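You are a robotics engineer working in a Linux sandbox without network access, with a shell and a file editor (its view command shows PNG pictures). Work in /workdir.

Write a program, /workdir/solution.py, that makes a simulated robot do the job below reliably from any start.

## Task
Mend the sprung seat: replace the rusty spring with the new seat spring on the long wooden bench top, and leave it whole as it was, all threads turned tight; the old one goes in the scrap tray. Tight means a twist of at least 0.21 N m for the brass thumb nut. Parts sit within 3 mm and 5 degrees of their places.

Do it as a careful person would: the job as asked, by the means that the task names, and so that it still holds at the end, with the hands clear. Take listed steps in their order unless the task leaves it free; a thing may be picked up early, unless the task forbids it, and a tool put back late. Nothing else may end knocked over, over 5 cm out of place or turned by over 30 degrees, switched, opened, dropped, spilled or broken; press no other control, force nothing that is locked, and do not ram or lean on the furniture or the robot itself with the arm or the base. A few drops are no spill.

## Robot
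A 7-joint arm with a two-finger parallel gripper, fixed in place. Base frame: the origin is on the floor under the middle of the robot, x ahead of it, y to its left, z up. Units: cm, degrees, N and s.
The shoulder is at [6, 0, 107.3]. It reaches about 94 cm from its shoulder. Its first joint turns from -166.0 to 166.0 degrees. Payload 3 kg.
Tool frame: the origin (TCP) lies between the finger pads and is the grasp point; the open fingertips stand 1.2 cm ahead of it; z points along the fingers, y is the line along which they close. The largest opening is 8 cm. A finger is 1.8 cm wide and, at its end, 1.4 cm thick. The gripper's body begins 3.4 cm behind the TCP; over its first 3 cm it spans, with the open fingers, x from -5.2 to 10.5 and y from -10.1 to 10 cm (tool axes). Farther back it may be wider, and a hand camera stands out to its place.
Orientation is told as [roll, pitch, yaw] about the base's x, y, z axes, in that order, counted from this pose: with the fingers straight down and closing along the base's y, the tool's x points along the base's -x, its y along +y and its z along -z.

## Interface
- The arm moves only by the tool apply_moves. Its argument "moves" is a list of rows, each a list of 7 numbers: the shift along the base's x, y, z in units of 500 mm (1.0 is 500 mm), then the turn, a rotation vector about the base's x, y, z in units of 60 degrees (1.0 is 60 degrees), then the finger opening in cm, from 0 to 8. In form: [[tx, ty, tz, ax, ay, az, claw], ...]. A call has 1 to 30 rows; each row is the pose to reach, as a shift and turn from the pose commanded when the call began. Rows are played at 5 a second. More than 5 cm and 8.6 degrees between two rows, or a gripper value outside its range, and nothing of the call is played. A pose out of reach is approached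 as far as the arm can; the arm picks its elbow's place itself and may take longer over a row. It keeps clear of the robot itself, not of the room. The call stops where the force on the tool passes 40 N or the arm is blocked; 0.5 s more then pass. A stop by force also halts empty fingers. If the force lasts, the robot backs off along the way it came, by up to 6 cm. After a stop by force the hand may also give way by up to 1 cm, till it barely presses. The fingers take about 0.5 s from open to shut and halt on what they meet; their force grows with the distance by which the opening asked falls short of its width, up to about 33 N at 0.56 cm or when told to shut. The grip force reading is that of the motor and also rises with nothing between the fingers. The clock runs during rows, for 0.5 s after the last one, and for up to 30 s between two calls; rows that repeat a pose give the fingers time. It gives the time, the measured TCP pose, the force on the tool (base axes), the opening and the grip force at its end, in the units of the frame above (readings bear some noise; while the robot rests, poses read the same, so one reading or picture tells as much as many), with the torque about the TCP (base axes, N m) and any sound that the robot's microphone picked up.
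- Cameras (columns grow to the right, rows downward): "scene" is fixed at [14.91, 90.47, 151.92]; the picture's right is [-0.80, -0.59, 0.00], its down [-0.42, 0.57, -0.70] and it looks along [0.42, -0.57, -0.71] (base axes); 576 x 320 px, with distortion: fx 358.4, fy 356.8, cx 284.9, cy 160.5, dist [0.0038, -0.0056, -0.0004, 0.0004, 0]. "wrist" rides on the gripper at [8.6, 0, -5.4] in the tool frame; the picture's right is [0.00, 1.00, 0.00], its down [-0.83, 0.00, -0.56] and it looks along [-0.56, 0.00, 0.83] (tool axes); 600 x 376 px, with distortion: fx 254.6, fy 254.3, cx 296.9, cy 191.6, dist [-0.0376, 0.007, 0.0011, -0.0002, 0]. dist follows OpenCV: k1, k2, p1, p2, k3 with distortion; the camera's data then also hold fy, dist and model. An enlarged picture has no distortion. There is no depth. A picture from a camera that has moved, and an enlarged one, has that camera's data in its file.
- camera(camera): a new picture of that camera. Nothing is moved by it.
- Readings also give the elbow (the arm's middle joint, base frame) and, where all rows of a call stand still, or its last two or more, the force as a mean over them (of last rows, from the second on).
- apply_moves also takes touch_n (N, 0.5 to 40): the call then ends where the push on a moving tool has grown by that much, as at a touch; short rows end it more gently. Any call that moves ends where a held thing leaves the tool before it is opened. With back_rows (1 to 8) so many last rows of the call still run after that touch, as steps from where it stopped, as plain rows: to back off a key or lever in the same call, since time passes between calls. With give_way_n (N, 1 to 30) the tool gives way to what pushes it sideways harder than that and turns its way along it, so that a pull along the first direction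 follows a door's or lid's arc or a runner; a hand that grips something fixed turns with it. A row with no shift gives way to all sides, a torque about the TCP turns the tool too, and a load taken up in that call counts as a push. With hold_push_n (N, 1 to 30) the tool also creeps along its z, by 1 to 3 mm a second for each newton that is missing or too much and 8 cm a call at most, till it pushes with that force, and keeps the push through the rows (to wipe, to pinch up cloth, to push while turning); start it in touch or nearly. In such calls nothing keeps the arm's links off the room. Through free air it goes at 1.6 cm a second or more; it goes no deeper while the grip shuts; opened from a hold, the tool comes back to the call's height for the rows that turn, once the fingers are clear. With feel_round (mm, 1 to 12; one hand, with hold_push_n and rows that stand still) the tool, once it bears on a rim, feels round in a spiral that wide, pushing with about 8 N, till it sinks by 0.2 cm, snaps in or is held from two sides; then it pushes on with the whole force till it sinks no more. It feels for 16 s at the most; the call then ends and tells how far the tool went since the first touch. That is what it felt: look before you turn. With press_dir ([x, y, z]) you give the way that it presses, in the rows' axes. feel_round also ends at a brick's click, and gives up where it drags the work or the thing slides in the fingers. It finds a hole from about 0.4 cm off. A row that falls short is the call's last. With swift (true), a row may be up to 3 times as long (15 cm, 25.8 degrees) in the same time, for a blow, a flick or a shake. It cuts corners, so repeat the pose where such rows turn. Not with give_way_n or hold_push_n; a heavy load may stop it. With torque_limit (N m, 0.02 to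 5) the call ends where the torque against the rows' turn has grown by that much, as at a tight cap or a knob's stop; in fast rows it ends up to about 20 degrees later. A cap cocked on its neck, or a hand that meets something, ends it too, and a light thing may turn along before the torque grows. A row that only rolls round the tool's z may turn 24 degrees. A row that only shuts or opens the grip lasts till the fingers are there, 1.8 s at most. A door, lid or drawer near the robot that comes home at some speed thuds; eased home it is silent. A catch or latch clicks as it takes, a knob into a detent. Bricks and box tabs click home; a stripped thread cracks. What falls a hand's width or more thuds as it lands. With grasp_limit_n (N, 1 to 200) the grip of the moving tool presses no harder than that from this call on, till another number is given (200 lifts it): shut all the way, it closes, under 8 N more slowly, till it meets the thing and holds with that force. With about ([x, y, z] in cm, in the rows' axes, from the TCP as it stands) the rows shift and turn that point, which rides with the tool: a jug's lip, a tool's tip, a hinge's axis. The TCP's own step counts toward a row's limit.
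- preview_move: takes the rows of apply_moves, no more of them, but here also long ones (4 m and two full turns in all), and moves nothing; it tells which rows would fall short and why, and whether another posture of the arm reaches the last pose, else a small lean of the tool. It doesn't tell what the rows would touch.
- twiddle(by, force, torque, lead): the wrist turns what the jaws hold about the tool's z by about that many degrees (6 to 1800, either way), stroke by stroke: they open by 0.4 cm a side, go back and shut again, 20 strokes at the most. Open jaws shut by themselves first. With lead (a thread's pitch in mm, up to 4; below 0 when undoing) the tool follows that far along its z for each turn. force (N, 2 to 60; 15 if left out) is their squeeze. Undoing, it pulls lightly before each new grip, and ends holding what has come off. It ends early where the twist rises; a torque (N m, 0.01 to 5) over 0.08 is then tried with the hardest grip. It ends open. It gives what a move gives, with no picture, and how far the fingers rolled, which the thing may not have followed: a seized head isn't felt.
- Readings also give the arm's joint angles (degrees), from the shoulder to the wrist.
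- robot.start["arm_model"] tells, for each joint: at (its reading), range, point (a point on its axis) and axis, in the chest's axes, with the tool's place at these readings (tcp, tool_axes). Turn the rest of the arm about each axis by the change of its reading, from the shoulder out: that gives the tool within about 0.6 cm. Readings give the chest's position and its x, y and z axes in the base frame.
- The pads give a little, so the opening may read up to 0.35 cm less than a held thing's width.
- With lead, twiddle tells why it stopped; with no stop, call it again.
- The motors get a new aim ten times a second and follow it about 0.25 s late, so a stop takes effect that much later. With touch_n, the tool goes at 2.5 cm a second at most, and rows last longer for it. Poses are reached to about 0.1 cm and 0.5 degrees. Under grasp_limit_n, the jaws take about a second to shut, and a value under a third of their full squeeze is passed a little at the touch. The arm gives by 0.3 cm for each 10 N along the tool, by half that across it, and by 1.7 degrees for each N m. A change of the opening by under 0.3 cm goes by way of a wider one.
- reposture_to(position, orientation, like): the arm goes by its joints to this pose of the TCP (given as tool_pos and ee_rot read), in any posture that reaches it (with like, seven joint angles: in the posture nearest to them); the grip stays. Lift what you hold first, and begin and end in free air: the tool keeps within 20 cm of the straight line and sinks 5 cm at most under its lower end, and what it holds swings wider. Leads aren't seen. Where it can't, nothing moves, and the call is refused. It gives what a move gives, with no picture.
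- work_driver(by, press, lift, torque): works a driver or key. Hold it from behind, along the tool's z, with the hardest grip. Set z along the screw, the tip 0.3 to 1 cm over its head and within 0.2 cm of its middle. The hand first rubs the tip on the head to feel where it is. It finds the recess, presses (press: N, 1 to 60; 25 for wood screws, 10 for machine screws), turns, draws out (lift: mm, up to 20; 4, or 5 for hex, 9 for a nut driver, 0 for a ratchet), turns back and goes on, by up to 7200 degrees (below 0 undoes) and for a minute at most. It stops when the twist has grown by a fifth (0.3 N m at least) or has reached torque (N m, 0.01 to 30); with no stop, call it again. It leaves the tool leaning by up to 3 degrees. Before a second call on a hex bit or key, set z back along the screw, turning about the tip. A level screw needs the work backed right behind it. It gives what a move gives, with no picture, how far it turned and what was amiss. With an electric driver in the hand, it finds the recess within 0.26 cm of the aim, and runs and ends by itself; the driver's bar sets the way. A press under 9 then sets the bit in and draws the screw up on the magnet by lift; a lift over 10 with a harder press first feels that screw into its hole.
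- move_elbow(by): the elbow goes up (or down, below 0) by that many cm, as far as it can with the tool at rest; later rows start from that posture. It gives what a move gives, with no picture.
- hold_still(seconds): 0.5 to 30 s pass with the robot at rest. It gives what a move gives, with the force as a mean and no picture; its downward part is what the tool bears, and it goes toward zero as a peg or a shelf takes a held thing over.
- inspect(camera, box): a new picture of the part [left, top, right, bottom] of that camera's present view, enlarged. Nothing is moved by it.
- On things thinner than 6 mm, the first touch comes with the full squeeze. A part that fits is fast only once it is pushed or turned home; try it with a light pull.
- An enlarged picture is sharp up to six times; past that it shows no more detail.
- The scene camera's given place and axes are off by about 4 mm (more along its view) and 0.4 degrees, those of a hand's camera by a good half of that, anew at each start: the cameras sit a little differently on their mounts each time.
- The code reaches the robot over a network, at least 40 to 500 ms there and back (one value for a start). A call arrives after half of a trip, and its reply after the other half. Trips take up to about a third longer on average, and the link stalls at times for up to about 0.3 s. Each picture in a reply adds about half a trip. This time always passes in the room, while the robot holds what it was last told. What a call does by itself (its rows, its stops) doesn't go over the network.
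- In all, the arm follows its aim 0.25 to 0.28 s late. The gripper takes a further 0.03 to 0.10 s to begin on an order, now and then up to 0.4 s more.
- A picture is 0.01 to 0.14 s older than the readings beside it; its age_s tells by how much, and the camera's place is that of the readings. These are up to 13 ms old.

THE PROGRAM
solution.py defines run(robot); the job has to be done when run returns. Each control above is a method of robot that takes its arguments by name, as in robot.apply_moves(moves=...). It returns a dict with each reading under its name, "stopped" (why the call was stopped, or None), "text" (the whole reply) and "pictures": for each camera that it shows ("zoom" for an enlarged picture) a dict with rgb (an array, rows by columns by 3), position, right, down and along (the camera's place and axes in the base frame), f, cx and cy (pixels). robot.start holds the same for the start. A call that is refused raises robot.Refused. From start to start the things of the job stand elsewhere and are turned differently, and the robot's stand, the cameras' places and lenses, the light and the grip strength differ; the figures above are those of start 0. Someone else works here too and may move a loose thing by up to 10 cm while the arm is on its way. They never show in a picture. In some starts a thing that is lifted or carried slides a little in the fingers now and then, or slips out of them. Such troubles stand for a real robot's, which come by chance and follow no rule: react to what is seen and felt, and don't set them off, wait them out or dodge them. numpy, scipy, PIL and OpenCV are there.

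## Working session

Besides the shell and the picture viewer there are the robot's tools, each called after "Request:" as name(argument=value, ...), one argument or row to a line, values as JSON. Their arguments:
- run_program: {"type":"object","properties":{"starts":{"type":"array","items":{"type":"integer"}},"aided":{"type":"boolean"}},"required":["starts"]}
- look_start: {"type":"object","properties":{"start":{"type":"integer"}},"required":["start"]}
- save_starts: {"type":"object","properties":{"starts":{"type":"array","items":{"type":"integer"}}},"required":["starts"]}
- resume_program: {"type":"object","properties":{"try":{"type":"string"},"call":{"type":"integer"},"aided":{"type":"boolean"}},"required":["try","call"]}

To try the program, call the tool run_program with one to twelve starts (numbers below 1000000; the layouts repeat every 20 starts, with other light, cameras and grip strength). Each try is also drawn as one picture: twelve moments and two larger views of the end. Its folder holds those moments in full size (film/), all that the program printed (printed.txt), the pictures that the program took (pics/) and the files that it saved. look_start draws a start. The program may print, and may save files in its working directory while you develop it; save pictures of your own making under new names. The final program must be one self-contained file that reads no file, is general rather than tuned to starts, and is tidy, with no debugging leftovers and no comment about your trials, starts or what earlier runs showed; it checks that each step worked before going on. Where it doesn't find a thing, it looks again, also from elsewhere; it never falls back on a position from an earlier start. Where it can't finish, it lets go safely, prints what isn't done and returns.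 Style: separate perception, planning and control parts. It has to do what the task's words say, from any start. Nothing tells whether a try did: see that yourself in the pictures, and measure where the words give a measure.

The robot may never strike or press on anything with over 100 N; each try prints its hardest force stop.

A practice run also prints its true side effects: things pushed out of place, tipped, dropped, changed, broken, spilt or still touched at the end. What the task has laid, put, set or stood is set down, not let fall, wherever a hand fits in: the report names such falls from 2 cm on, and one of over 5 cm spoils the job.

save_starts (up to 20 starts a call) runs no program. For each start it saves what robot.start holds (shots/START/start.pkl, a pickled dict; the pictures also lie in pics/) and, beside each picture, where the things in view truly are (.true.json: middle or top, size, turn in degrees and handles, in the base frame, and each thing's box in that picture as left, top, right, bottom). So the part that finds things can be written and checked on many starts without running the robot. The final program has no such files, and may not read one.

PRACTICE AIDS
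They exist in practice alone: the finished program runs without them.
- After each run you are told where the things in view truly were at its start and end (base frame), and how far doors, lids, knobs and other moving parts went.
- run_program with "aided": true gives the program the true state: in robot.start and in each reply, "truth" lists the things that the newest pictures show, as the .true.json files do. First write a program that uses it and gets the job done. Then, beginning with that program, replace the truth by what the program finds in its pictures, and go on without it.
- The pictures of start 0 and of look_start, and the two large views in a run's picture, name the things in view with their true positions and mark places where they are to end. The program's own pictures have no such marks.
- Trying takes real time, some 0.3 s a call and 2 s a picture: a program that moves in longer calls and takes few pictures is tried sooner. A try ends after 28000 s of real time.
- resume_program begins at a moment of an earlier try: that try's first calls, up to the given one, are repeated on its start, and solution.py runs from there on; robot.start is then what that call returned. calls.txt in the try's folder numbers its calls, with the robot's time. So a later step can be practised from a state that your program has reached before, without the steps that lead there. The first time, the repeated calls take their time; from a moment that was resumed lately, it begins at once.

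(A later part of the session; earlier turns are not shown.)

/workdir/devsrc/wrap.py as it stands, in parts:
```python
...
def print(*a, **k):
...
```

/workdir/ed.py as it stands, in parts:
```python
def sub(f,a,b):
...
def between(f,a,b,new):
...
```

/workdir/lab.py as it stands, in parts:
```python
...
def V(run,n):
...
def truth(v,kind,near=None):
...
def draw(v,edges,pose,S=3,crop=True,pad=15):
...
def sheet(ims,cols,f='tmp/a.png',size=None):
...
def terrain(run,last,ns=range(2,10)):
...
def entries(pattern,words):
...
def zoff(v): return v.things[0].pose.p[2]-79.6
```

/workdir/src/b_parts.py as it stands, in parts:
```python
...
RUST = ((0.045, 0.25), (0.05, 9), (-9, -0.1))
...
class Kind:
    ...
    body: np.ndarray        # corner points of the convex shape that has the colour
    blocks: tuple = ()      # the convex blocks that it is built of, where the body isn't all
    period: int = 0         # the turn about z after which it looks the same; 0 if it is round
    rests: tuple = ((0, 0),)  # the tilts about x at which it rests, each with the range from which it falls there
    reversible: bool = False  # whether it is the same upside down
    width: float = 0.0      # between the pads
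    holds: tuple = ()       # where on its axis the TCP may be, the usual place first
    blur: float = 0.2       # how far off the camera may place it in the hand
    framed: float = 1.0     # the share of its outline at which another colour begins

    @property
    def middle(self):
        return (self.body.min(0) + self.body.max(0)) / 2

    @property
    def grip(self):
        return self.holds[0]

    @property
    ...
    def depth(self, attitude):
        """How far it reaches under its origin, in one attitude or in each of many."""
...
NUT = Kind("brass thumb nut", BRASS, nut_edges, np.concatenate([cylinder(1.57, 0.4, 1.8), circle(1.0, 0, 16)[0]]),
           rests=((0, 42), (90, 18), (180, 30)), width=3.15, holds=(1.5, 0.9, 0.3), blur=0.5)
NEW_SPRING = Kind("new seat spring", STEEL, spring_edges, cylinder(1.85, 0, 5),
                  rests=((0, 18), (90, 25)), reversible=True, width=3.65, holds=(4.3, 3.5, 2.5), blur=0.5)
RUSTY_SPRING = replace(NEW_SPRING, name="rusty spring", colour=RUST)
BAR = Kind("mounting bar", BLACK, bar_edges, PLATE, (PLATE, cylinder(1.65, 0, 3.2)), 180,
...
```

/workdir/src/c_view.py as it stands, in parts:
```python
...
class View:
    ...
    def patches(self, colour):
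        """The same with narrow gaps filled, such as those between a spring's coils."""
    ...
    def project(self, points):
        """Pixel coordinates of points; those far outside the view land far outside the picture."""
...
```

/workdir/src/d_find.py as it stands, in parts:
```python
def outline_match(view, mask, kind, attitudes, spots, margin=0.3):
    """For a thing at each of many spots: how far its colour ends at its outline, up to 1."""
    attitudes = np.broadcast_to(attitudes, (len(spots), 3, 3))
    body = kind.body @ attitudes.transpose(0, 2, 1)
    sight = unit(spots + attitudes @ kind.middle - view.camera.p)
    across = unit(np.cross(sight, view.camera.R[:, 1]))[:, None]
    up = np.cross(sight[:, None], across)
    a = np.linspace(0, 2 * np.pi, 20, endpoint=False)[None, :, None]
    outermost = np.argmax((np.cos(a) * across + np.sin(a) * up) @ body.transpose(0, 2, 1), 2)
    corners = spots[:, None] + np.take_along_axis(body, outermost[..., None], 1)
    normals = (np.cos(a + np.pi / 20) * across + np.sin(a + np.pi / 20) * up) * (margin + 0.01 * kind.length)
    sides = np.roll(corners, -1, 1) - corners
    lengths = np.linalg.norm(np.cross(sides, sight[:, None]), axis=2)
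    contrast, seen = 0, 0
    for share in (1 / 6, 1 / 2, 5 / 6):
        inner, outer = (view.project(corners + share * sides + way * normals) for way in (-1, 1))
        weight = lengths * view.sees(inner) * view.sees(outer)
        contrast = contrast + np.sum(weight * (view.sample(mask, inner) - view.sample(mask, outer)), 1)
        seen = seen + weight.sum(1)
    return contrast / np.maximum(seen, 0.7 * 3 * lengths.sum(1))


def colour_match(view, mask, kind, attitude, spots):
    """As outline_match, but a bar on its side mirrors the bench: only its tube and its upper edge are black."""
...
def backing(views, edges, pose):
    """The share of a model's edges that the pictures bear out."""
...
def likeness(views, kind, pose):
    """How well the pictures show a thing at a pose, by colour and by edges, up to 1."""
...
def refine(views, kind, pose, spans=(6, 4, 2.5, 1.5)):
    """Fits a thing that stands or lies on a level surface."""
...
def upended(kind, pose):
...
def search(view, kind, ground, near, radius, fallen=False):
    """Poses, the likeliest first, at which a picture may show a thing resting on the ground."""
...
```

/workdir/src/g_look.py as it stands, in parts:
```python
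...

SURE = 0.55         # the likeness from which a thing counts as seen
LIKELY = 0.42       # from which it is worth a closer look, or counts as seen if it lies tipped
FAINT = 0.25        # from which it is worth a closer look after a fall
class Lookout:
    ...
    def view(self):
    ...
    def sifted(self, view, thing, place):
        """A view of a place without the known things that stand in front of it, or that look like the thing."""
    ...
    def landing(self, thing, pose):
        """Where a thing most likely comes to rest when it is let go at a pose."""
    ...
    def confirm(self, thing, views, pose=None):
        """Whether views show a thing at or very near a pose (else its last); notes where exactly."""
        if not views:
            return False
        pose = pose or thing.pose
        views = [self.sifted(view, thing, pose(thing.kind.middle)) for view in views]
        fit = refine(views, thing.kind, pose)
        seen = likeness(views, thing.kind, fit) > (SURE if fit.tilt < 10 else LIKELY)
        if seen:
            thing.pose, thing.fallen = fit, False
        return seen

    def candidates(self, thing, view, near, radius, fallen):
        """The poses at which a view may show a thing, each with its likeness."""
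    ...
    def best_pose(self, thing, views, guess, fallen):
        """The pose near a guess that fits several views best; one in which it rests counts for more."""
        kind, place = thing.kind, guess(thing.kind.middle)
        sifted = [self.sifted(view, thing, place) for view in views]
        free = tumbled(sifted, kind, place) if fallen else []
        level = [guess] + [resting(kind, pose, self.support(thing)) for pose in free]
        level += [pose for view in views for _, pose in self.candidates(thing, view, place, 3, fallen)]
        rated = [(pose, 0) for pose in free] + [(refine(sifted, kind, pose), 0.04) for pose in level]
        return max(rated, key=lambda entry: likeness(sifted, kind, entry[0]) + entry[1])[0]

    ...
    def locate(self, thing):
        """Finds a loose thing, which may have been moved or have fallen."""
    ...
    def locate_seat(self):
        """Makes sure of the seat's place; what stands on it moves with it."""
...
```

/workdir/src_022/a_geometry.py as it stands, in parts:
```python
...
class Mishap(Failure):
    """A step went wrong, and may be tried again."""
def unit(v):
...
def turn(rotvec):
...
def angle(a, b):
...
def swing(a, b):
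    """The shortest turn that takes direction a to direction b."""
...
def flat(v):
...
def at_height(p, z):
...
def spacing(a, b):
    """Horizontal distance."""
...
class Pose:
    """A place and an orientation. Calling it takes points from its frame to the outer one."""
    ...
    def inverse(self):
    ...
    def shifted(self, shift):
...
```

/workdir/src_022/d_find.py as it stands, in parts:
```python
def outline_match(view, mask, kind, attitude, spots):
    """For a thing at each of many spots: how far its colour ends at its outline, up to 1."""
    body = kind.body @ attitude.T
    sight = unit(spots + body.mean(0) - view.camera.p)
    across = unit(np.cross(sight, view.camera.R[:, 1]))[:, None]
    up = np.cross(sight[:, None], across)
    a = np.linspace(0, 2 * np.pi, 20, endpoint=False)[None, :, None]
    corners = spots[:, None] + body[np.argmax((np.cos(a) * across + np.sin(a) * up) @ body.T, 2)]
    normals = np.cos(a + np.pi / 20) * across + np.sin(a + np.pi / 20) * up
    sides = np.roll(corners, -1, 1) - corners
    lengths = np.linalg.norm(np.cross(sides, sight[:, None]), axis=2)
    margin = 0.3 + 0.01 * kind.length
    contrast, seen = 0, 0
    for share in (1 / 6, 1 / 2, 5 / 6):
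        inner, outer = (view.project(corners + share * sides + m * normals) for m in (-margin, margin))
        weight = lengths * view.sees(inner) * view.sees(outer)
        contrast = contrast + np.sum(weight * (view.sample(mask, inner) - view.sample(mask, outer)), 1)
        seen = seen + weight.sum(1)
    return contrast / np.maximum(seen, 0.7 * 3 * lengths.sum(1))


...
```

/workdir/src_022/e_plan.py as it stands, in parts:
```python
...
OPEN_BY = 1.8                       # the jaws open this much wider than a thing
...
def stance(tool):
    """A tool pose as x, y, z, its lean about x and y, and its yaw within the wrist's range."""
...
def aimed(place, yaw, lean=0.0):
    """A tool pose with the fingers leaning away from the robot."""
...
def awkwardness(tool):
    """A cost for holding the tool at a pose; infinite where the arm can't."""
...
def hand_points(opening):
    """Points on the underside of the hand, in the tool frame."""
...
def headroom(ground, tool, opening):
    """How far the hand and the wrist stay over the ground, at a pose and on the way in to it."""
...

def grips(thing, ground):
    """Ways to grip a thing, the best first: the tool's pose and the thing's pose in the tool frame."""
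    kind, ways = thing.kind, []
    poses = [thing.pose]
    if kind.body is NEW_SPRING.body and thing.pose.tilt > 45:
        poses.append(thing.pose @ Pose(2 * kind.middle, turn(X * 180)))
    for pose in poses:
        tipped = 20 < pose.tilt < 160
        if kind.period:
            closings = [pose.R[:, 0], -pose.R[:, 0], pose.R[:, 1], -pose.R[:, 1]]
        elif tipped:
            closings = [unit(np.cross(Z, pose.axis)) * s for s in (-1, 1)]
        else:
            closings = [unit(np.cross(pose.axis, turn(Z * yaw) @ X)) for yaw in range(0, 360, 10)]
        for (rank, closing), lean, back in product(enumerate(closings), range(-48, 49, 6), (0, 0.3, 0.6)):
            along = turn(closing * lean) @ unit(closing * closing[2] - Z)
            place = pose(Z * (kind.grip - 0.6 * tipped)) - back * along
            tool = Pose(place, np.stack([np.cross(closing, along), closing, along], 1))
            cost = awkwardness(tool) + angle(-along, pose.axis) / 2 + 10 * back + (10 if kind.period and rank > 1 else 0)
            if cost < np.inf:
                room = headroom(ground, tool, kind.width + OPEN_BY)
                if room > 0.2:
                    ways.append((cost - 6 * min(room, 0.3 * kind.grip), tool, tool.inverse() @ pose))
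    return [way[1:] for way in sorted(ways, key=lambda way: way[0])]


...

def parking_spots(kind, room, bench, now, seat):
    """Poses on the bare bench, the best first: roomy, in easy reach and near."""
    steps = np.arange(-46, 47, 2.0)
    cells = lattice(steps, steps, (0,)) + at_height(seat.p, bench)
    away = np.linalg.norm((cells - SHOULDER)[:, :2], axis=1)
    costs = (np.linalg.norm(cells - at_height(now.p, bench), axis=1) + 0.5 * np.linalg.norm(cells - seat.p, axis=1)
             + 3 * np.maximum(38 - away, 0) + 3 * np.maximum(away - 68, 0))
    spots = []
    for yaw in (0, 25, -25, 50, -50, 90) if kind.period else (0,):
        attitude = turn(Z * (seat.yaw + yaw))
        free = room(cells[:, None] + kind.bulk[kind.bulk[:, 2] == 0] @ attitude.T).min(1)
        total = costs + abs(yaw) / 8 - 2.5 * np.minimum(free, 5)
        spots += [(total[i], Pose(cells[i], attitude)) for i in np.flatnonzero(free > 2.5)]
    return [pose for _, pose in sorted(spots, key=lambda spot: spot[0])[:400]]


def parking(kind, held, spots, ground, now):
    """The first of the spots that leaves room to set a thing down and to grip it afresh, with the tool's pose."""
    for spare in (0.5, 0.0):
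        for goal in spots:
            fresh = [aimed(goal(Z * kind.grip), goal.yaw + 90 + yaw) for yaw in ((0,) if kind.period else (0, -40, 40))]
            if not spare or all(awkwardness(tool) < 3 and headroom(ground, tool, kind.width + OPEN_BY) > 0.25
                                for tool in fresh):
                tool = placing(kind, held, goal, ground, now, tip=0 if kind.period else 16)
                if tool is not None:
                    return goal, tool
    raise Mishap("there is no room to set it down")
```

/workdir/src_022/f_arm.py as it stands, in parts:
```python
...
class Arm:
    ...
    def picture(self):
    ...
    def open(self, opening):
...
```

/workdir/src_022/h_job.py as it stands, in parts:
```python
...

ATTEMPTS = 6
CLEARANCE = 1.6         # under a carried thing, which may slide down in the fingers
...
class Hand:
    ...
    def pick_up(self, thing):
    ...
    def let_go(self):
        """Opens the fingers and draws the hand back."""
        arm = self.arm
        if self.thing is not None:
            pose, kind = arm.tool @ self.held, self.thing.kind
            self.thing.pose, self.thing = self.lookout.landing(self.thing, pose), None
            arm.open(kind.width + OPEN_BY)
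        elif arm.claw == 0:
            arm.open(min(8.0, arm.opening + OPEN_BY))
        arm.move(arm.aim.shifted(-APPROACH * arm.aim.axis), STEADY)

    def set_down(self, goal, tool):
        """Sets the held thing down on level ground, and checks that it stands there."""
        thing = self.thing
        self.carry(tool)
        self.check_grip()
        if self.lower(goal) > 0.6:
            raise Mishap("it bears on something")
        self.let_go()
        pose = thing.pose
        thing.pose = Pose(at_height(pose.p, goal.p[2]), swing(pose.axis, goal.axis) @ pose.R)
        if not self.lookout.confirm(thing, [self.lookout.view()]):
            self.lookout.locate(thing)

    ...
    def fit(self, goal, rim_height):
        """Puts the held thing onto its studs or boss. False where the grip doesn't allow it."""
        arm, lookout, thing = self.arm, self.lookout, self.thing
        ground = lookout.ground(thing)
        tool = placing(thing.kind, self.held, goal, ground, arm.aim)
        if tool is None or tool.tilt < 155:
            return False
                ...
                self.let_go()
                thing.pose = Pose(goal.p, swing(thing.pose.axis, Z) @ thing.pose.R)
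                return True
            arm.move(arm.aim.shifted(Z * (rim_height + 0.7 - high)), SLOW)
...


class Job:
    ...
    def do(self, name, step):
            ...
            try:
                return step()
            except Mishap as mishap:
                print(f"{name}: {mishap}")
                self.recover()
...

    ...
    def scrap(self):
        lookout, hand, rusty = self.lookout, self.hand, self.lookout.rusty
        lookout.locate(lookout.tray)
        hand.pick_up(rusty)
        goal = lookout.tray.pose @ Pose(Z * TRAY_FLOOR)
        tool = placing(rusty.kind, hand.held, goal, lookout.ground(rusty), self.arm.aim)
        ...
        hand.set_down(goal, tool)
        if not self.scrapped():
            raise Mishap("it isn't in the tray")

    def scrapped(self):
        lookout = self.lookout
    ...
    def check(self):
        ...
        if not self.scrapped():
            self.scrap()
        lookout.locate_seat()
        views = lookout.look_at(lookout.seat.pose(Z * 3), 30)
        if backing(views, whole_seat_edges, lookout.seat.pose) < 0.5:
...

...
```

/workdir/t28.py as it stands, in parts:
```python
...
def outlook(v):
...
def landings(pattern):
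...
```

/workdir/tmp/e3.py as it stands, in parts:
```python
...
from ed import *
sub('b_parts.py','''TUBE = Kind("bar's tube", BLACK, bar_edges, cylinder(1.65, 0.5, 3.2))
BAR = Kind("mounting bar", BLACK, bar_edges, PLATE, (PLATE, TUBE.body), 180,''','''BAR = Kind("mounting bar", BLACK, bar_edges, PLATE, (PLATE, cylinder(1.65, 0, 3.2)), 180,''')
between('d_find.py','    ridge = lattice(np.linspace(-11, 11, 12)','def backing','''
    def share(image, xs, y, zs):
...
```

```bash
cd /workdir; cat > t33.py <<'E'
from t28 import *
ims=[]
for run,a,b,k,t in landings('023_*'):
    if k is not NEW_SPRING or t['tilt']<80: continue
    far=V(run,a); L=outlook(far); c=np.array(t['centre'])+Z*zoff(far); me=[x for x in far.things if x.kind is k][0]
    vs=[V(run,n) for n in range(a+1,a+4)]
    p=L.best_pose(me,vs,Pose(c-Z*2.5),True)
    for x in [far]+vs:
        v=L.sifted(x,me,c); m=v.patches(k.colour)
        print(run,colour_match(v,m,k,p.R,p.p[None]),backing([v],k.edges,p),p.p[2]-k.depth(p.R)-L.terrain.bench)
        u=v.project(c).astype(int); r=int(3.5*255/np.linalg.norm(c-v.camera.p))+10
        ims+=[draw(v,k.edges,p,3,crop=False)[max(0,3*(u[1]-r)):3*(u[1]+r),3*(u[0]-r):3*(u[0]+r)],np.repeat((m*255).astype(np.uint8)[max(0,u[1]-r):u[1]+r,u[0]-r:u[0]+r,None],3,2)]
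    print([ (round(s,2),p(k.middle).round()) for s,p in L.candidates(me,far,me.middle,22,True)])
sheet(ims,8,size=(220,220))
E
python t33.py
```

```text
023_start80 [0.5] 0.5214409847284267 5.599999904632568
023_start80 [0.52] 0.7240395703420698 5.599999904632568
023_start80 [0.62] 0.3898974749347476 5.599999904632568
023_start80 [0.47] 0.5051515645174455 5.599999904632568
[(0.49, array([79., 41., 81.])), (0.48, array([79., 41., 81.])), (0.39, array([85., 33., 77.])), (0.33, array([85., 43., 76.])), (0.33, array([85., 43., 76.])), (0.38, array([67., 45., 81.])), (0.37, array([67., 45., 81.])), (0.38, array([84., 34., 76.])), (0.0, array([68., 40., 82.]))]
023_start87 [0.52] 0.48303266271647116 0.0
023_start87 [0.56] 0.2992052727453838 0.0
023_start87 [0.37] 0.42300605565243554 0.0
023_start87 [0.44] 0.36855704609498063 0.0
[(0.33, array([44.,  8., 76.])), (0.33, array([44.,  8., 76.])), (0.32, array([46., 24., 76.])), (0.29, array([46., 24., 76.])), (0.39, array([46., 21., 76.])), (0.38, array([46., 21., 76.])), (0.19, array([45., 11., 76.])), (0.18, array([45., 11., 76.])), (0.0, array([60., 16., 82.]))]
```

View /workdir/tmp/a.png

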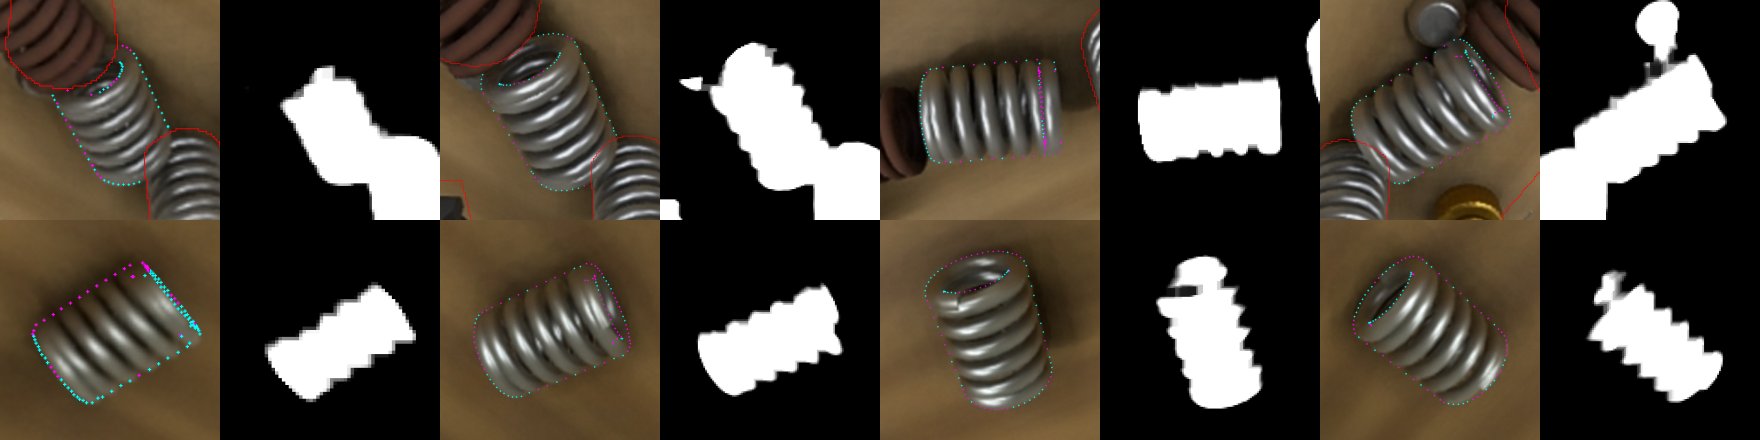

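```bash
cd /workdir; cat > tmp/e4.py <<'E'
import sys; sys.path.insert(0,'/workdir')
from ed import *
sub('b_parts.py','''    framed: float = 1.0     # the share of its outline at which another colour begins
''','''    framed: float = 1.0     # the share of its outline at which another colour begins
    fringe: float = 0.0     # how far in from its outline it mirrors the bench
''')
sub('b_parts.py','holds=(4.3, 3.5, 2.5), blur=0.5)','holds=(4.3, 3.5, 2.5), blur=0.5, fringe=0.5)')
sub('b_parts.py','name="rusty spring", colour=RUST)','name="rusty spring", colour=RUST, fringe=0.0)')
sub('d_find.py','''    normals = (np.cos(a + np.pi / 20) * across + np.sin(a + np.pi / 20) * up) * (margin + 0.01 * kind.length)
''','''    normals = np.cos(a + np.pi / 20) * across + np.sin(a + np.pi / 20) * up
    margin += 0.01 * kind.length
''')
sub('d_find.py','for way in (-1, 1))\n        weight','for way in (-margin - kind.fringe, margin))\n        weight')
E
python tmp/e4.py; python t33.py;  python t31.py new; cat t25.py t21.py
```

```text
023_start80 [0.67] 0.5490681313504491 5.599999904632568
023_start80 [0.82] 0.7150045452807052 5.599999904632568
023_start80 [0.63] 0.40898119899940244 5.599999904632568
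023_start80 [0.65] 0.5025728839914934 5.599999904632568
[(0.58, array([67., 43., 81.])), (0.54, array([67., 43., 81.])), (0.39, array([79., 42., 81.])), (0.38, array([79., 42., 81.])), (0.38, array([84., 32., 76.])), (0.38, array([84., 32., 76.])), (0.46, array([66., 43., 82.])), (0.4, array([78., 41., 81.])), (0.0, array([68., 40., 82.]))]
023_start87 [0.6] 0.4707063417494781 0.0
023_start87 [0.65] 0.29455559614731514 0.0
023_start87 [0.84] 0.4239141528298525 0.0
023_start87 [0.68] 0.3964352808123234 0.0
[(0.59, array([46., 44., 76.])), (0.59, array([46., 44., 76.])), (0.29, array([70., 27., 81.])), (0.29, array([70., 27., 81.])), (0.31, array([72., 28., 80.])), (0.32, array([72., 28., 80.])), (0.36, array([46., 24., 76.])), (0.34, array([46., 24., 76.])), (0.0, array([60., 16., 82.]))]
start80 52 new seat  rank 0 far 0.58 wrong 0.40 | tilt 90 found 90 err 0.07 like 0.67 1.5s 5.0s 
start81 52 new seat  rank 0 far 0.70 wrong 0.49 | tilt 0 found 0 err 0.02 like 0.79 1.4s 4.8s 
start82 52 new seat  rank 0 far 0.66 wrong 0.50 | tilt 15 found 15 err 0.05 like 0.79 1.2s 4.8s 
start83 54 new seat  rank 0 far 0.63 wrong 0.33 | tilt 0 found 1 err 0.08 like 0.67 1.3s 4.8s 
start85 52 new seat  rank 0 far 0.64 wrong 0.52 | tilt 0 found 0 err 0.05 like 0.76 1.4s 4.8s 
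start86 52 new seat  rank 0 far 0.65 wrong 0.51 | tilt 0 found 2 err 0.10 like 0.71 1.3s 4.9s 
start87 46 new seat  rank 0 far 0.59 wrong 0.36 | tilt 90 found 90 err 0.09 like 0.56 1.1s 5.7s 
start88 57 new seat  rank 0 far 0.68 wrong 0.50 | tilt 0 found 3 err 0.10 like 0.79 1.3s 5.0s 
start89 52 new seat  rank 0 far 0.59 wrong 0.24 | tilt 0 found 1 err 0.13 like 0.76 1.4s 5.0s 
start92 52 new seat  rank 0 far 0.68 wrong 0.27 | tilt 0 found 0 err 0.06 like 0.72 1.3s 4.8s 
# search for resting things from an offset, fallen allowed
from lab import *
from collections import defaultdict
R=defaultdict(list)
def outlook(v):
    L=Lookout.__new__(Lookout); L.things=v.things; L.seat=v.things[0]; L.terrain=Terrain(L.seat.pose.p,L.seat.pose.p[2]-BOARD_LEVEL); return L
for i,(run,n,w,k,l) in enumerate(entries(sys.argv[1],('confirm',))):
    if ' True ' not in l or n<14 or i%int(sys.argv[2]): continue
    v=V(run,n); m=np.array([float(x) for x in re.search(r'at\[(.*?)\]',l)[1].split()]); T=truth(v,k,m)
    mine=[t for t in v.things if t.kind is k]
    if T is None or not mine: continue
    T=T.shifted(Z*zoff(v)); me=min(mine,key=lambda t:spacing(t.pose.p,T.p)); L=outlook(v)
    t=time.time(); c=sorted([(s,spacing(p(k.middle),T(k.middle)),p.tilt,p.p[2]-T.p[2]) for s,p in L.candidates(me,v,T.p+[4,-5,0],22,k is not TRAY)],reverse=True); t=time.time()-t
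    ok=bool(c) and c[0][1]<.4 and c[0][2]<5 and abs(c[0][3])<.3
    R[k.name].append((ok,t,max([a[0] for a in c if a[1]>.6 or a[2]>5],default=0)))
    if not ok: print(run,n,k.name,T.p,np.array(c[:2]).tolist() and np.round(c[:2],2).tolist())
for k,a in R.items():
    a=np.array(a); print(k,len(a),a[:,0].mean(),'time',a[:,1].max(),'best wrong',np.percentile(a[:,2],(50,90,100)))
# likeness of resting things at truth, and at shifted poses
from lab import *
from collections import defaultdict
R=defaultdict(list)
for i,(run,n,w,k,l) in enumerate(entries('01[79]_*',('confirm',))):
    if ' True ' not in l or n<12 or i%3: continue
    v=V(run,n); m=np.array([float(x) for x in re.search(r'at\[(.*?)\]',l)[1].split()]); T=truth(v,k,m)
    if T is None: continue
    T=T.shifted(Z*zoff(v)); p=refine([v],k,T)
    col=outline_match(v,v.mask(k.colour),k,p.R,p.p[None])[0]; b=backing([v],k.edges,p)
    wrong=max(likeness([v],k,q) if spacing(q.p,T.p)>.6 else 0 for q in [refine([v],k,T@Pose(d)) for d in ((1.2,0,0),(-2.8,0,0),(0,1.2,0))])
    R[k.name].append((likeness([v],k,p),col,b,wrong,spacing(p.p,T.p)))
for k,a in R.items():
    a=np.array(a); print(k,len(a)); print(np.percentile(a,(0,10,50,90,100),axis=0).T)
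```

```bash
cd /workdir; cat > t21.py <<'E'
# likeness of resting things at truth, and at shifted poses
from t28 import *
from collections import defaultdict
R=defaultdict(list)
for i,(run,n,w,k,l) in enumerate(entries('02[12]_*',('confirm',))):
    if ' True ' not in l or n<14 or i%3: continue
    v=V(run,n); m=np.array([float(x) for x in re.search(r'at\[(.*?)\]',l)[1].split()]); T=truth(v,k,m)
    mine=[t for t in v.things if t.kind is k]
    if T is None or not mine or 'tilt0/0' not in l: continue
    T=T.shifted(Z*zoff(v)); me=min(mine,key=lambda t:spacing(t.pose.p,T.p)); v=outlook(v).sifted(v,me,T(k.middle)); p=refine([v],k,T)
    col=outline_match(v,v.patches(k.colour),k,p.R,p.p[None])[0]; b=backing([v],k.edges,p)
    wrong=max(likeness([v],k,q) if spacing(q.p,T.p)>.6 else 0 for q in [refine([v],k,T@Pose(d)) for d in ((1.2,0,0),(-2.8,0,0),(0,1.2,0))])
    R[k.name].append((likeness([v],k,p),col,b,wrong,spacing(p.p,T.p)))
    if R[k.name][-1][0]<.62: print(run,n,k.name,np.round(R[k.name][-1],2))
for k,a in R.items():
    a=np.array(a); print(k,len(a)); print(np.percentile(a,(0,10,50,90,100),axis=0).T)
E
python t21.py
```

```text
022_start68 59 mounting bar [0.61 0.39 0.94 0.39 0.03]
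brass thumb nut 39
[[0.75 0.81 0.86 0.9  0.93]
 [0.95 1.   1.   1.   1.  ]
 [0.57 0.66 0.73 0.81 0.87]
 [0.13 0.16 0.19 0.22 0.33]
 [0.01 0.02 0.05 0.09 0.11]]
mounting bar 112
[[0.61 0.74 0.87 0.9  0.95]
 [0.39 0.62 0.84 0.89 1.  ]
 [0.78 0.83 0.9  0.94 0.95]
 [0.3  0.32 0.36 0.42 0.52]
 [0.01 0.02 0.05 0.08 0.1 ]]
rusty spring 35
[[0.66 0.72 0.78 0.9  0.94]
 [0.46 0.56 0.69 0.96 0.97]
 [0.71 0.81 0.9  0.94 0.96]
 [0.08 0.11 0.22 0.33 0.36]
 [0.01 0.02 0.05 0.08 0.09]]
new seat spring 24
[[0.69 0.74 0.81 0.86 0.89]
 [0.98 0.99 1.   1.   1.  ]
 [0.47 0.55 0.66 0.75 0.81]
 [0.22 0.25 0.32 0.39 0.42]
 [0.03 0.04 0.06 0.12 0.14]]
```

```bash
cd /workdir; sed -i 's/(refine(sifted, kind, pose), 0.04)/(refine(sifted, kind, pose), 0.08)/' src/g_look.py; cat > t34.py <<'E'
# false acceptance: best_pose at wrong far candidates
from t28 import *
for run,a,b,k,t in landings('023_*'):
    if k is NUT or (int(run[-2:])%2)!=int(sys.argv[1]): continue
    far=V(run,a); vs=[V(run,n) for n in range(a+1,a+4)]; v=vs[0]; L=outlook(far); c=np.array(t['centre'])+Z*zoff(v)
    me=[x for x in far.things if x.kind is k][0]
    cs=sorted(L.candidates(me,far,me.middle,22,True),key=lambda e:-e[0])
    out=[]
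    for s,g in [e for e in cs if spacing(e[1](k.middle),c)>7 and e[0]>.25][:1]+cs[:1]:
        p=L.best_pose(me,vs,g,True); like=likeness([L.sifted(x,me,p(k.middle)) for x in vs],k,p)
        out.append(f"far {s:.2f} -> {like:.2f} tilt {p.tilt:.0f} off {spacing(p(k.middle),c):.1f} h {p(k.middle)[2]-74:.1f}")
    print(run[4:],k.name[:9],t['tilt'],' | '.join(out))
E
python t34.py 0 > tmp/o0 & python t34.py 1 > tmp/o1; wait; cat tmp/o0 tmp/o1
```

```text
start80 mounting  0 far 0.49 -> 0.21 tilt 101 off 25.1 h 7.0 | far 0.96 -> 0.90 tilt 0 off 0.1 h 0.3
start80 rusty spr 90 far 0.89 -> 0.86 tilt 90 off 0.0 h 7.5
start80 new seat  90 far 0.40 -> 0.28 tilt 90 off 12.1 h 7.5 | far 0.58 -> 0.67 tilt 90 off 0.1 h 7.5
start82 mounting  101 far 0.39 -> 0.27 tilt 101 off 22.3 h 7.8 | far 0.74 -> 0.88 tilt 101 off 1.3 h 2.2
start82 rusty spr 0 far 0.49 -> 0.39 tilt 45 off 1.1 h 5.6 | far 0.82 -> 0.88 tilt 0 off 0.1 h 8.1
start82 new seat  15 far 0.50 -> 0.34 tilt 50 off 14.7 h 4.9 | far 0.66 -> 0.79 tilt 15 off 0.0 h 8.5
start86 mounting  101 far 0.37 -> 0.45 tilt 19 off 28.7 h 9.5 | far 0.80 -> 0.86 tilt 101 off 1.4 h 2.1
start86 rusty spr 0 far 0.66 -> 0.81 tilt 0 off 0.0 h 8.0
start86 new seat  0 far 0.51 -> 0.27 tilt 90 off 7.5 h 1.7 | far 0.65 -> 0.65 tilt 0 off 0.0 h 8.0
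start88 mounting  101 far 0.51 -> 0.88 tilt 101 off 1.3 h 2.3
start88 rusty spr 0 far 0.34 -> 0.50 tilt 53 off 16.3 h 3.3 | far 0.68 -> 0.84 tilt 0 off 0.1 h 8.2
start88 new seat  0 far 0.50 -> 0.37 tilt 90 off 12.3 h 1.9 | far 0.68 -> 0.74 tilt 0 off 0.0 h 8.2
start92 mounting  38 far 0.37 -> 0.31 tilt 101 off 17.1 h 7.9 | far 0.51 -> 0.92 tilt 38 off 0.9 h 6.3
start92 rusty spr 90 far 0.81 -> 0.82 tilt 90 off 0.1 h 7.5
start92 new seat  0 far 0.27 -> 0.31 tilt 90 off 18.7 h 1.9 | far 0.68 -> 0.72 tilt 0 off 0.1 h 8.2
start81 mounting  36 far 0.49 -> 0.93 tilt 36 off 0.8 h 5.9
start81 rusty spr 0 far 0.78 -> 0.88 tilt 0 off 0.1 h 7.9
start81 new seat  0 far 0.49 -> 0.35 tilt 100 off 12.1 h 6.5 | far 0.70 -> 0.79 tilt 0 off 0.0 h 7.9
start83 mounting  0 far 0.73 -> 0.83 tilt 0 off 0.0 h 5.8
start83 rusty spr 0 far 0.66 -> 0.74 tilt 0 off 0.0 h 8.0
start83 new seat  0 far 0.33 -> 0.46 tilt 104 off 25.8 h 2.1 | far 0.63 -> 0.63 tilt 0 off 0.0 h 8.0
start85 mounting  5 far 0.53 -> 0.92 tilt 5 off 0.1 h 6.8 | far 0.63 -> 0.91 tilt 5 off 0.1 h 6.8
start85 rusty spr 0 far 0.49 -> 0.42 tilt 25 off 1.2 h 6.4 | far 0.80 -> 0.82 tilt 0 off 0.0 h 8.1
start85 new seat  0 far 0.52 -> 0.39 tilt 90 off 20.6 h 1.8 | far 0.64 -> 0.76 tilt 0 off 0.0 h 8.1
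start87 mounting  5 far 0.28 -> 0.22 tilt 101 off 16.0 h 7.8 | far 0.70 -> 0.87 tilt 5 off 0.2 h 6.8
start87 new seat  90 far 0.36 -> 0.50 tilt 90 off 17.5 h 1.8 | far 0.59 -> 0.56 tilt 90 off 0.0 h 1.8
start89 mounting  101 far 0.91 -> 0.86 tilt 101 off 1.3 h 2.2
start89 rusty spr 0 far 0.39 -> 0.37 tilt 90 off 0.8 h 7.4 | far 0.77 -> 0.88 tilt 1 off 0.1 h 8.0
start89 new seat  0 far 0.59 -> 0.70 tilt 0 off 0.1 h 8.1
start91 mounting  102 far 0.90 -> 0.87 tilt 101 off 1.3 h 2.3
start91 rusty spr 0 far 0.74 -> 0.85 tilt 0 off 0.0 h 8.2
```

```bash
cd /workdir; cat > tmp/e5.py <<'E'
import sys; sys.path.insert(0,'/workdir')
from ed import *
sub('g_look.py','> (SURE if fit.tilt < 10 else LIKELY)','> (LIKELY if fit.tilt > 10 and len(views) == 1 else SURE)')
sub('g_look.py','SURE = 0.55 ','SURE = 0.53 ')
sub('g_look.py','from which it is worth a closer look, or counts as seen if it lies tipped','from which it is worth a closer look, or counts as still lying where it fell')
between('e_plan.py','def grips(','def parking_spots','''def tipping(kind, held, most=51):
    """How a held thing is best let go on level ground, the hand leaning by at most so much: a cost and its attitude.

    What is let go tipped falls to the nearest of its rests. The more upright that one is, the better.
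    """
    tilts, hand = np.arange(-180, 180, 2), held.inverse()
    turns = turn(unit(flat(held.R[1])) * tilts[:, None])
    room = np.min(turns[:, 2] @ hand(hand_points(kind.width + OPEN_BY)).T, 1) + kind.depth(turns)
    possible = (room > 0.15) & (turns[:, 2] @ hand.axis < -np.cos(np.radians(most)))
    costs = np.min([np.where(possible & (abs(abs(tilts) - rest) <= span), rest + 20 * abs(abs(tilts) - rest) / span, 360)
                    for rest, span in kind.rests], 0)
    return costs.min(), turns[costs.argmin()]


def grips(thing, ground):
    """Ways to grip a thing, the best first: the tool's pose and the thing's pose in the tool frame.

    Of a thing that lies, those come first from which it can be set down the most upright.
    """
    kind, lying, ways = thing.kind, thing.pose.tilt > 20, []
    poses = [thing.pose, upended(kind, thing.pose)] if lying and kind.reversible else [thing.pose]
    holds = kind.holds[1:] if lying else kind.holds[:1]
    for pose, spin in product(poses, range(0, 360, 90 if kind.period else 10)):
        closing = (pose.R if kind.period else swing(Z, pose.axis)) @ turn(Z * spin) @ X
        for lean, hold, back in product(range(-48, 49, 6), holds, (0, 0.3, 0.6)) if abs(closing[2]) < 0.45 else ():
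            along = turn(closing * lean) @ unit(closing * closing[2] - Z)
            tool = Pose(pose(Z * hold) - back * along, np.stack([np.cross(closing, along), closing, along], 1))
            room, held = headroom(ground, tool, kind.width + OPEN_BY), tool.inverse() @ pose
            if room > 0.2:
                cost = awkwardness(tool) + 10 * back - 6 * min(room, 0.3 * kind.grip)
                cost += 2 * tipping(kind, held)[0] if lying else angle(-along, pose.axis) / 2
                ways.append((cost + (10 if kind.period and spin % 180 else 0), tool, held))
    return [(tool, held) for cost, tool, held in sorted(ways, key=lambda way: way[0]) if cost < np.inf]


def placing(kind, held, goal, ground, now):
    """The best tool pose that puts a held thing at a goal, turned any way about the vertical; or None."""
    middle, ways = goal(kind.middle), []
    for spin in range(0, 360, kind.period or 10):
        tool = Pose(middle, turn(Z * spin)) @ goal.shifted(-middle) @ held.inverse()
        cost = awkwardness(tool) + abs(stance(tool)[5] - stance(now)[5]) / 90
        if cost < np.inf and headroom(ground, tool, kind.width + OPEN_BY) > 0.05:
            ways.append((cost, tool))
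    return min(ways, key=lambda way: way[0])[1] if ways else None


''')
between('e_plan.py','def parking(kind','','''def parking(kind, held, spots, ground, now):
    """The first of the spots that leaves room to set a thing down and to grip it afresh, with the tool's pose."""
    def roomy(spot):
        fresh = [aimed(spot(Z * kind.grip), spot.yaw + 90 + yaw) for yaw in ((0, 180) if kind.period else (-90, -130, -50))]
        return sum(awkwardness(tool) < 3 and headroom(ground, tool, kind.width + OPEN_BY) > 0.25 for tool in fresh)
    for most, wanted in product((51, 36, 18), (1 if kind.period else 3, 0)):
        cost, attitude = tipping(kind, held, most)
        for spot in spots[::1 if wanted else 5] if cost < 360 else ():
            goal = spot @ Pose(Z * kind.depth(attitude) - flat(attitude @ kind.middle), attitude)
            tool = placing(kind, held, goal, ground, now) if roomy(spot) >= wanted else None
            if tool is not None:
                return goal, tool
    raise Mishap("there is no room to set it down")


''')
# job
sub('h_job.py','ATTEMPTS = 6','ATTEMPTS = 10')
sub('h_job.py','''            pose, kind = arm.tool @ self.held, self.thing.kind
            self.thing.pose, self.thing = self.lookout.landing(self.thing, pose), None
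            arm.open(kind.width + OPEN_BY)
''','''            thing, self.thing = self.thing, None
            thing.pose, thing.fallen = self.lookout.landing(thing, arm.tool @ self.held), True
            arm.open(thing.kind.width + OPEN_BY)
''')
sub('h_job.py','''        pose = thing.pose
        thing.pose = Pose(at_height(pose.p, goal.p[2]), swing(pose.axis, goal.axis) @ pose.R)
        if not self.lookout.confirm(thing, [self.lookout.view()]):
''','''        if goal.tilt > 10 or not self.lookout.confirm(thing, [self.lookout.view()]):
''')
sub('h_job.py','''                thing.pose = Pose(goal.p, swing(thing.pose.axis, Z) @ thing.pose.R)
''','''                thing.pose, thing.fallen = goal, False
''')
sub('h_job.py','''            try:
                return step()
''','''            try:
                for thing in [thing for thing in self.lookout.things if thing.fallen]:
                    self.lookout.locate(thing)
                return step()
''')
sub('h_job.py','''        lookout.locate(lookout.tray)
        hand.pick_up(rusty)
''','''        if self.scrapped():
            return
        hand.pick_up(rusty)
''')
sub('h_job.py','''        if not self.scrapped():
            self.scrap()
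        lookout.locate_seat()
''','''        self.scrap()
        lookout.locate_seat()
''')
E
python tmp/e5.py; grep -n "fresh" src_022/e_plan.py; ./lg.sh runs/023_start84 | tail -22
```

```text
174:    """The first of the spots that leaves room to set a thing down and to grip it afresh, with the tool's pose."""
177:            fresh = [aimed(goal(Z * kind.grip), goal.yaw + 90 + yaw) for yaw in ((0,) if kind.period else (0, -40, 40))]
179:                                for tool in fresh):
 288.6 LANDED 22 27 nut | {name: brass thumb nut, centre: [56.1, 12.2, 86.0], size: [3.2, 3.2, 1.8], yaw: -17.0, tilt: 0, foot_top_z: [85.1, 86.9]} | seat frame [11.65 0.25 6.41]
 288.6 == lift the bar off
 290.6 v28 cf mounting bar True 0.71 at[57.39 23.75 86.19] tilt0/0 err[-0.01 -0.05 -0.01] dyaw0.7
 291.8 v29 cf mounting bar True 0.70 at[57.41 23.76 86.19] tilt0/0 err[0.01 -0.04 -0.01] dyaw0.7
 293.9 v30 cf mounting bar True 0.72 at[57.4 23.71 86.19] tilt0/0 err[-0. -0.09 -0.01] dyaw0.7
 298.6 v31 take mounting bar held [0.11 -0.02 2.14] op 3.28 stance [0. 0. -7.] free [0.04 -0.01 -0.03] 0.0 0.68 at[57.37 23.71 86.19] tilt0/0 err[-0.03 0.01 -0.01] dyaw0.6
 301.4 DROP mounting bar rough share 0.73 at 20
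 314.4 LOST mounting bar
 314.4 == put the rusty spring in the scrap tray
 318.0 v33 cf scrap tray True 0.78 at[65.48 -8.79 74.39] tilt0
 321.0 v34 cf rusty spring True 0.91 at[57.39 23.73 82.09] tilt0
 323.0 v35 cf rusty spring True 0.86 at[57.37 23.72 82.09] tilt0
 327.4 v36 take rusty spring held [-0.01 -0.06 4.47] op 3.61 stance [0. 0. 30.] free [-0. 0.01 -0.05] -1.0 0.81 at[57.35 23.75 82.09] tilt0
 329.8 DROP rusty spring rough share 0.44 at 17
 342.2 LOST rusty spring
 342.2 == fit the new spring
 346.8 v39 cf new seat spring True 0.78 at[58.34 45.55 76.49] tilt0
 349.2 v40 cf new seat spring True 0.77 at[58.36 45.54 76.49] tilt0
 353.6 v41 take new seat spring held [-0.02 -0.03 4.43] op 3.55 stance [0. -0. 40.] free [-0.06 0.01 0. ] -1.0 0.72 at[58.34 45.6 76.49] tilt0
 356.6 DROP new seat spring rough share 0.34 at 37
 375.8 LOST new seat spring
 375.8 end
```

```bash
cd /workdir; python - <<'E'
from lab import *
vs=[V('023_start84',n) for n in (31,32,33,37)]
for v in vs: print([(t['name'],t.get('centre')) for t in v.picture['truth'] or []][:8], v.tool.p, stance(v.tool)[3:])
sheet([v.picture['rgb'] for v in vs],2)
E
tail -12 runs/023_start84/printed.txt | cut -c1-400
```

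```text
[('sprung seat', [57.4, 23.8, 80.4]), ('seat spring', [58.5, 32.2, 82.1]), ('seat spring', [58.4, 45.6, 76.5]), ('seat spring', [56.3, 15.3, 82.1]), ('mounting bar', [57.4, 23.7, 86.2]), ('brass thumb nut', [53.0, 34.2, 80.5]), ('brass thumb nut', [56.0, 12.2, 86.0]), ('rusty spring', [57.4, 23.8, 82.1])] [57.48 23.72 86.73] [ 0.01  0.1  -7.3 ]
[] [42.   27.87 96.42] [-0.14  0.02 38.  ]
[] [63.14 -8.56 86.3 ] [-0.01 -0.1  -8.4 ]
[] [54.66  8.9  96.26] [-0.12  0.08 10.4 ]
```

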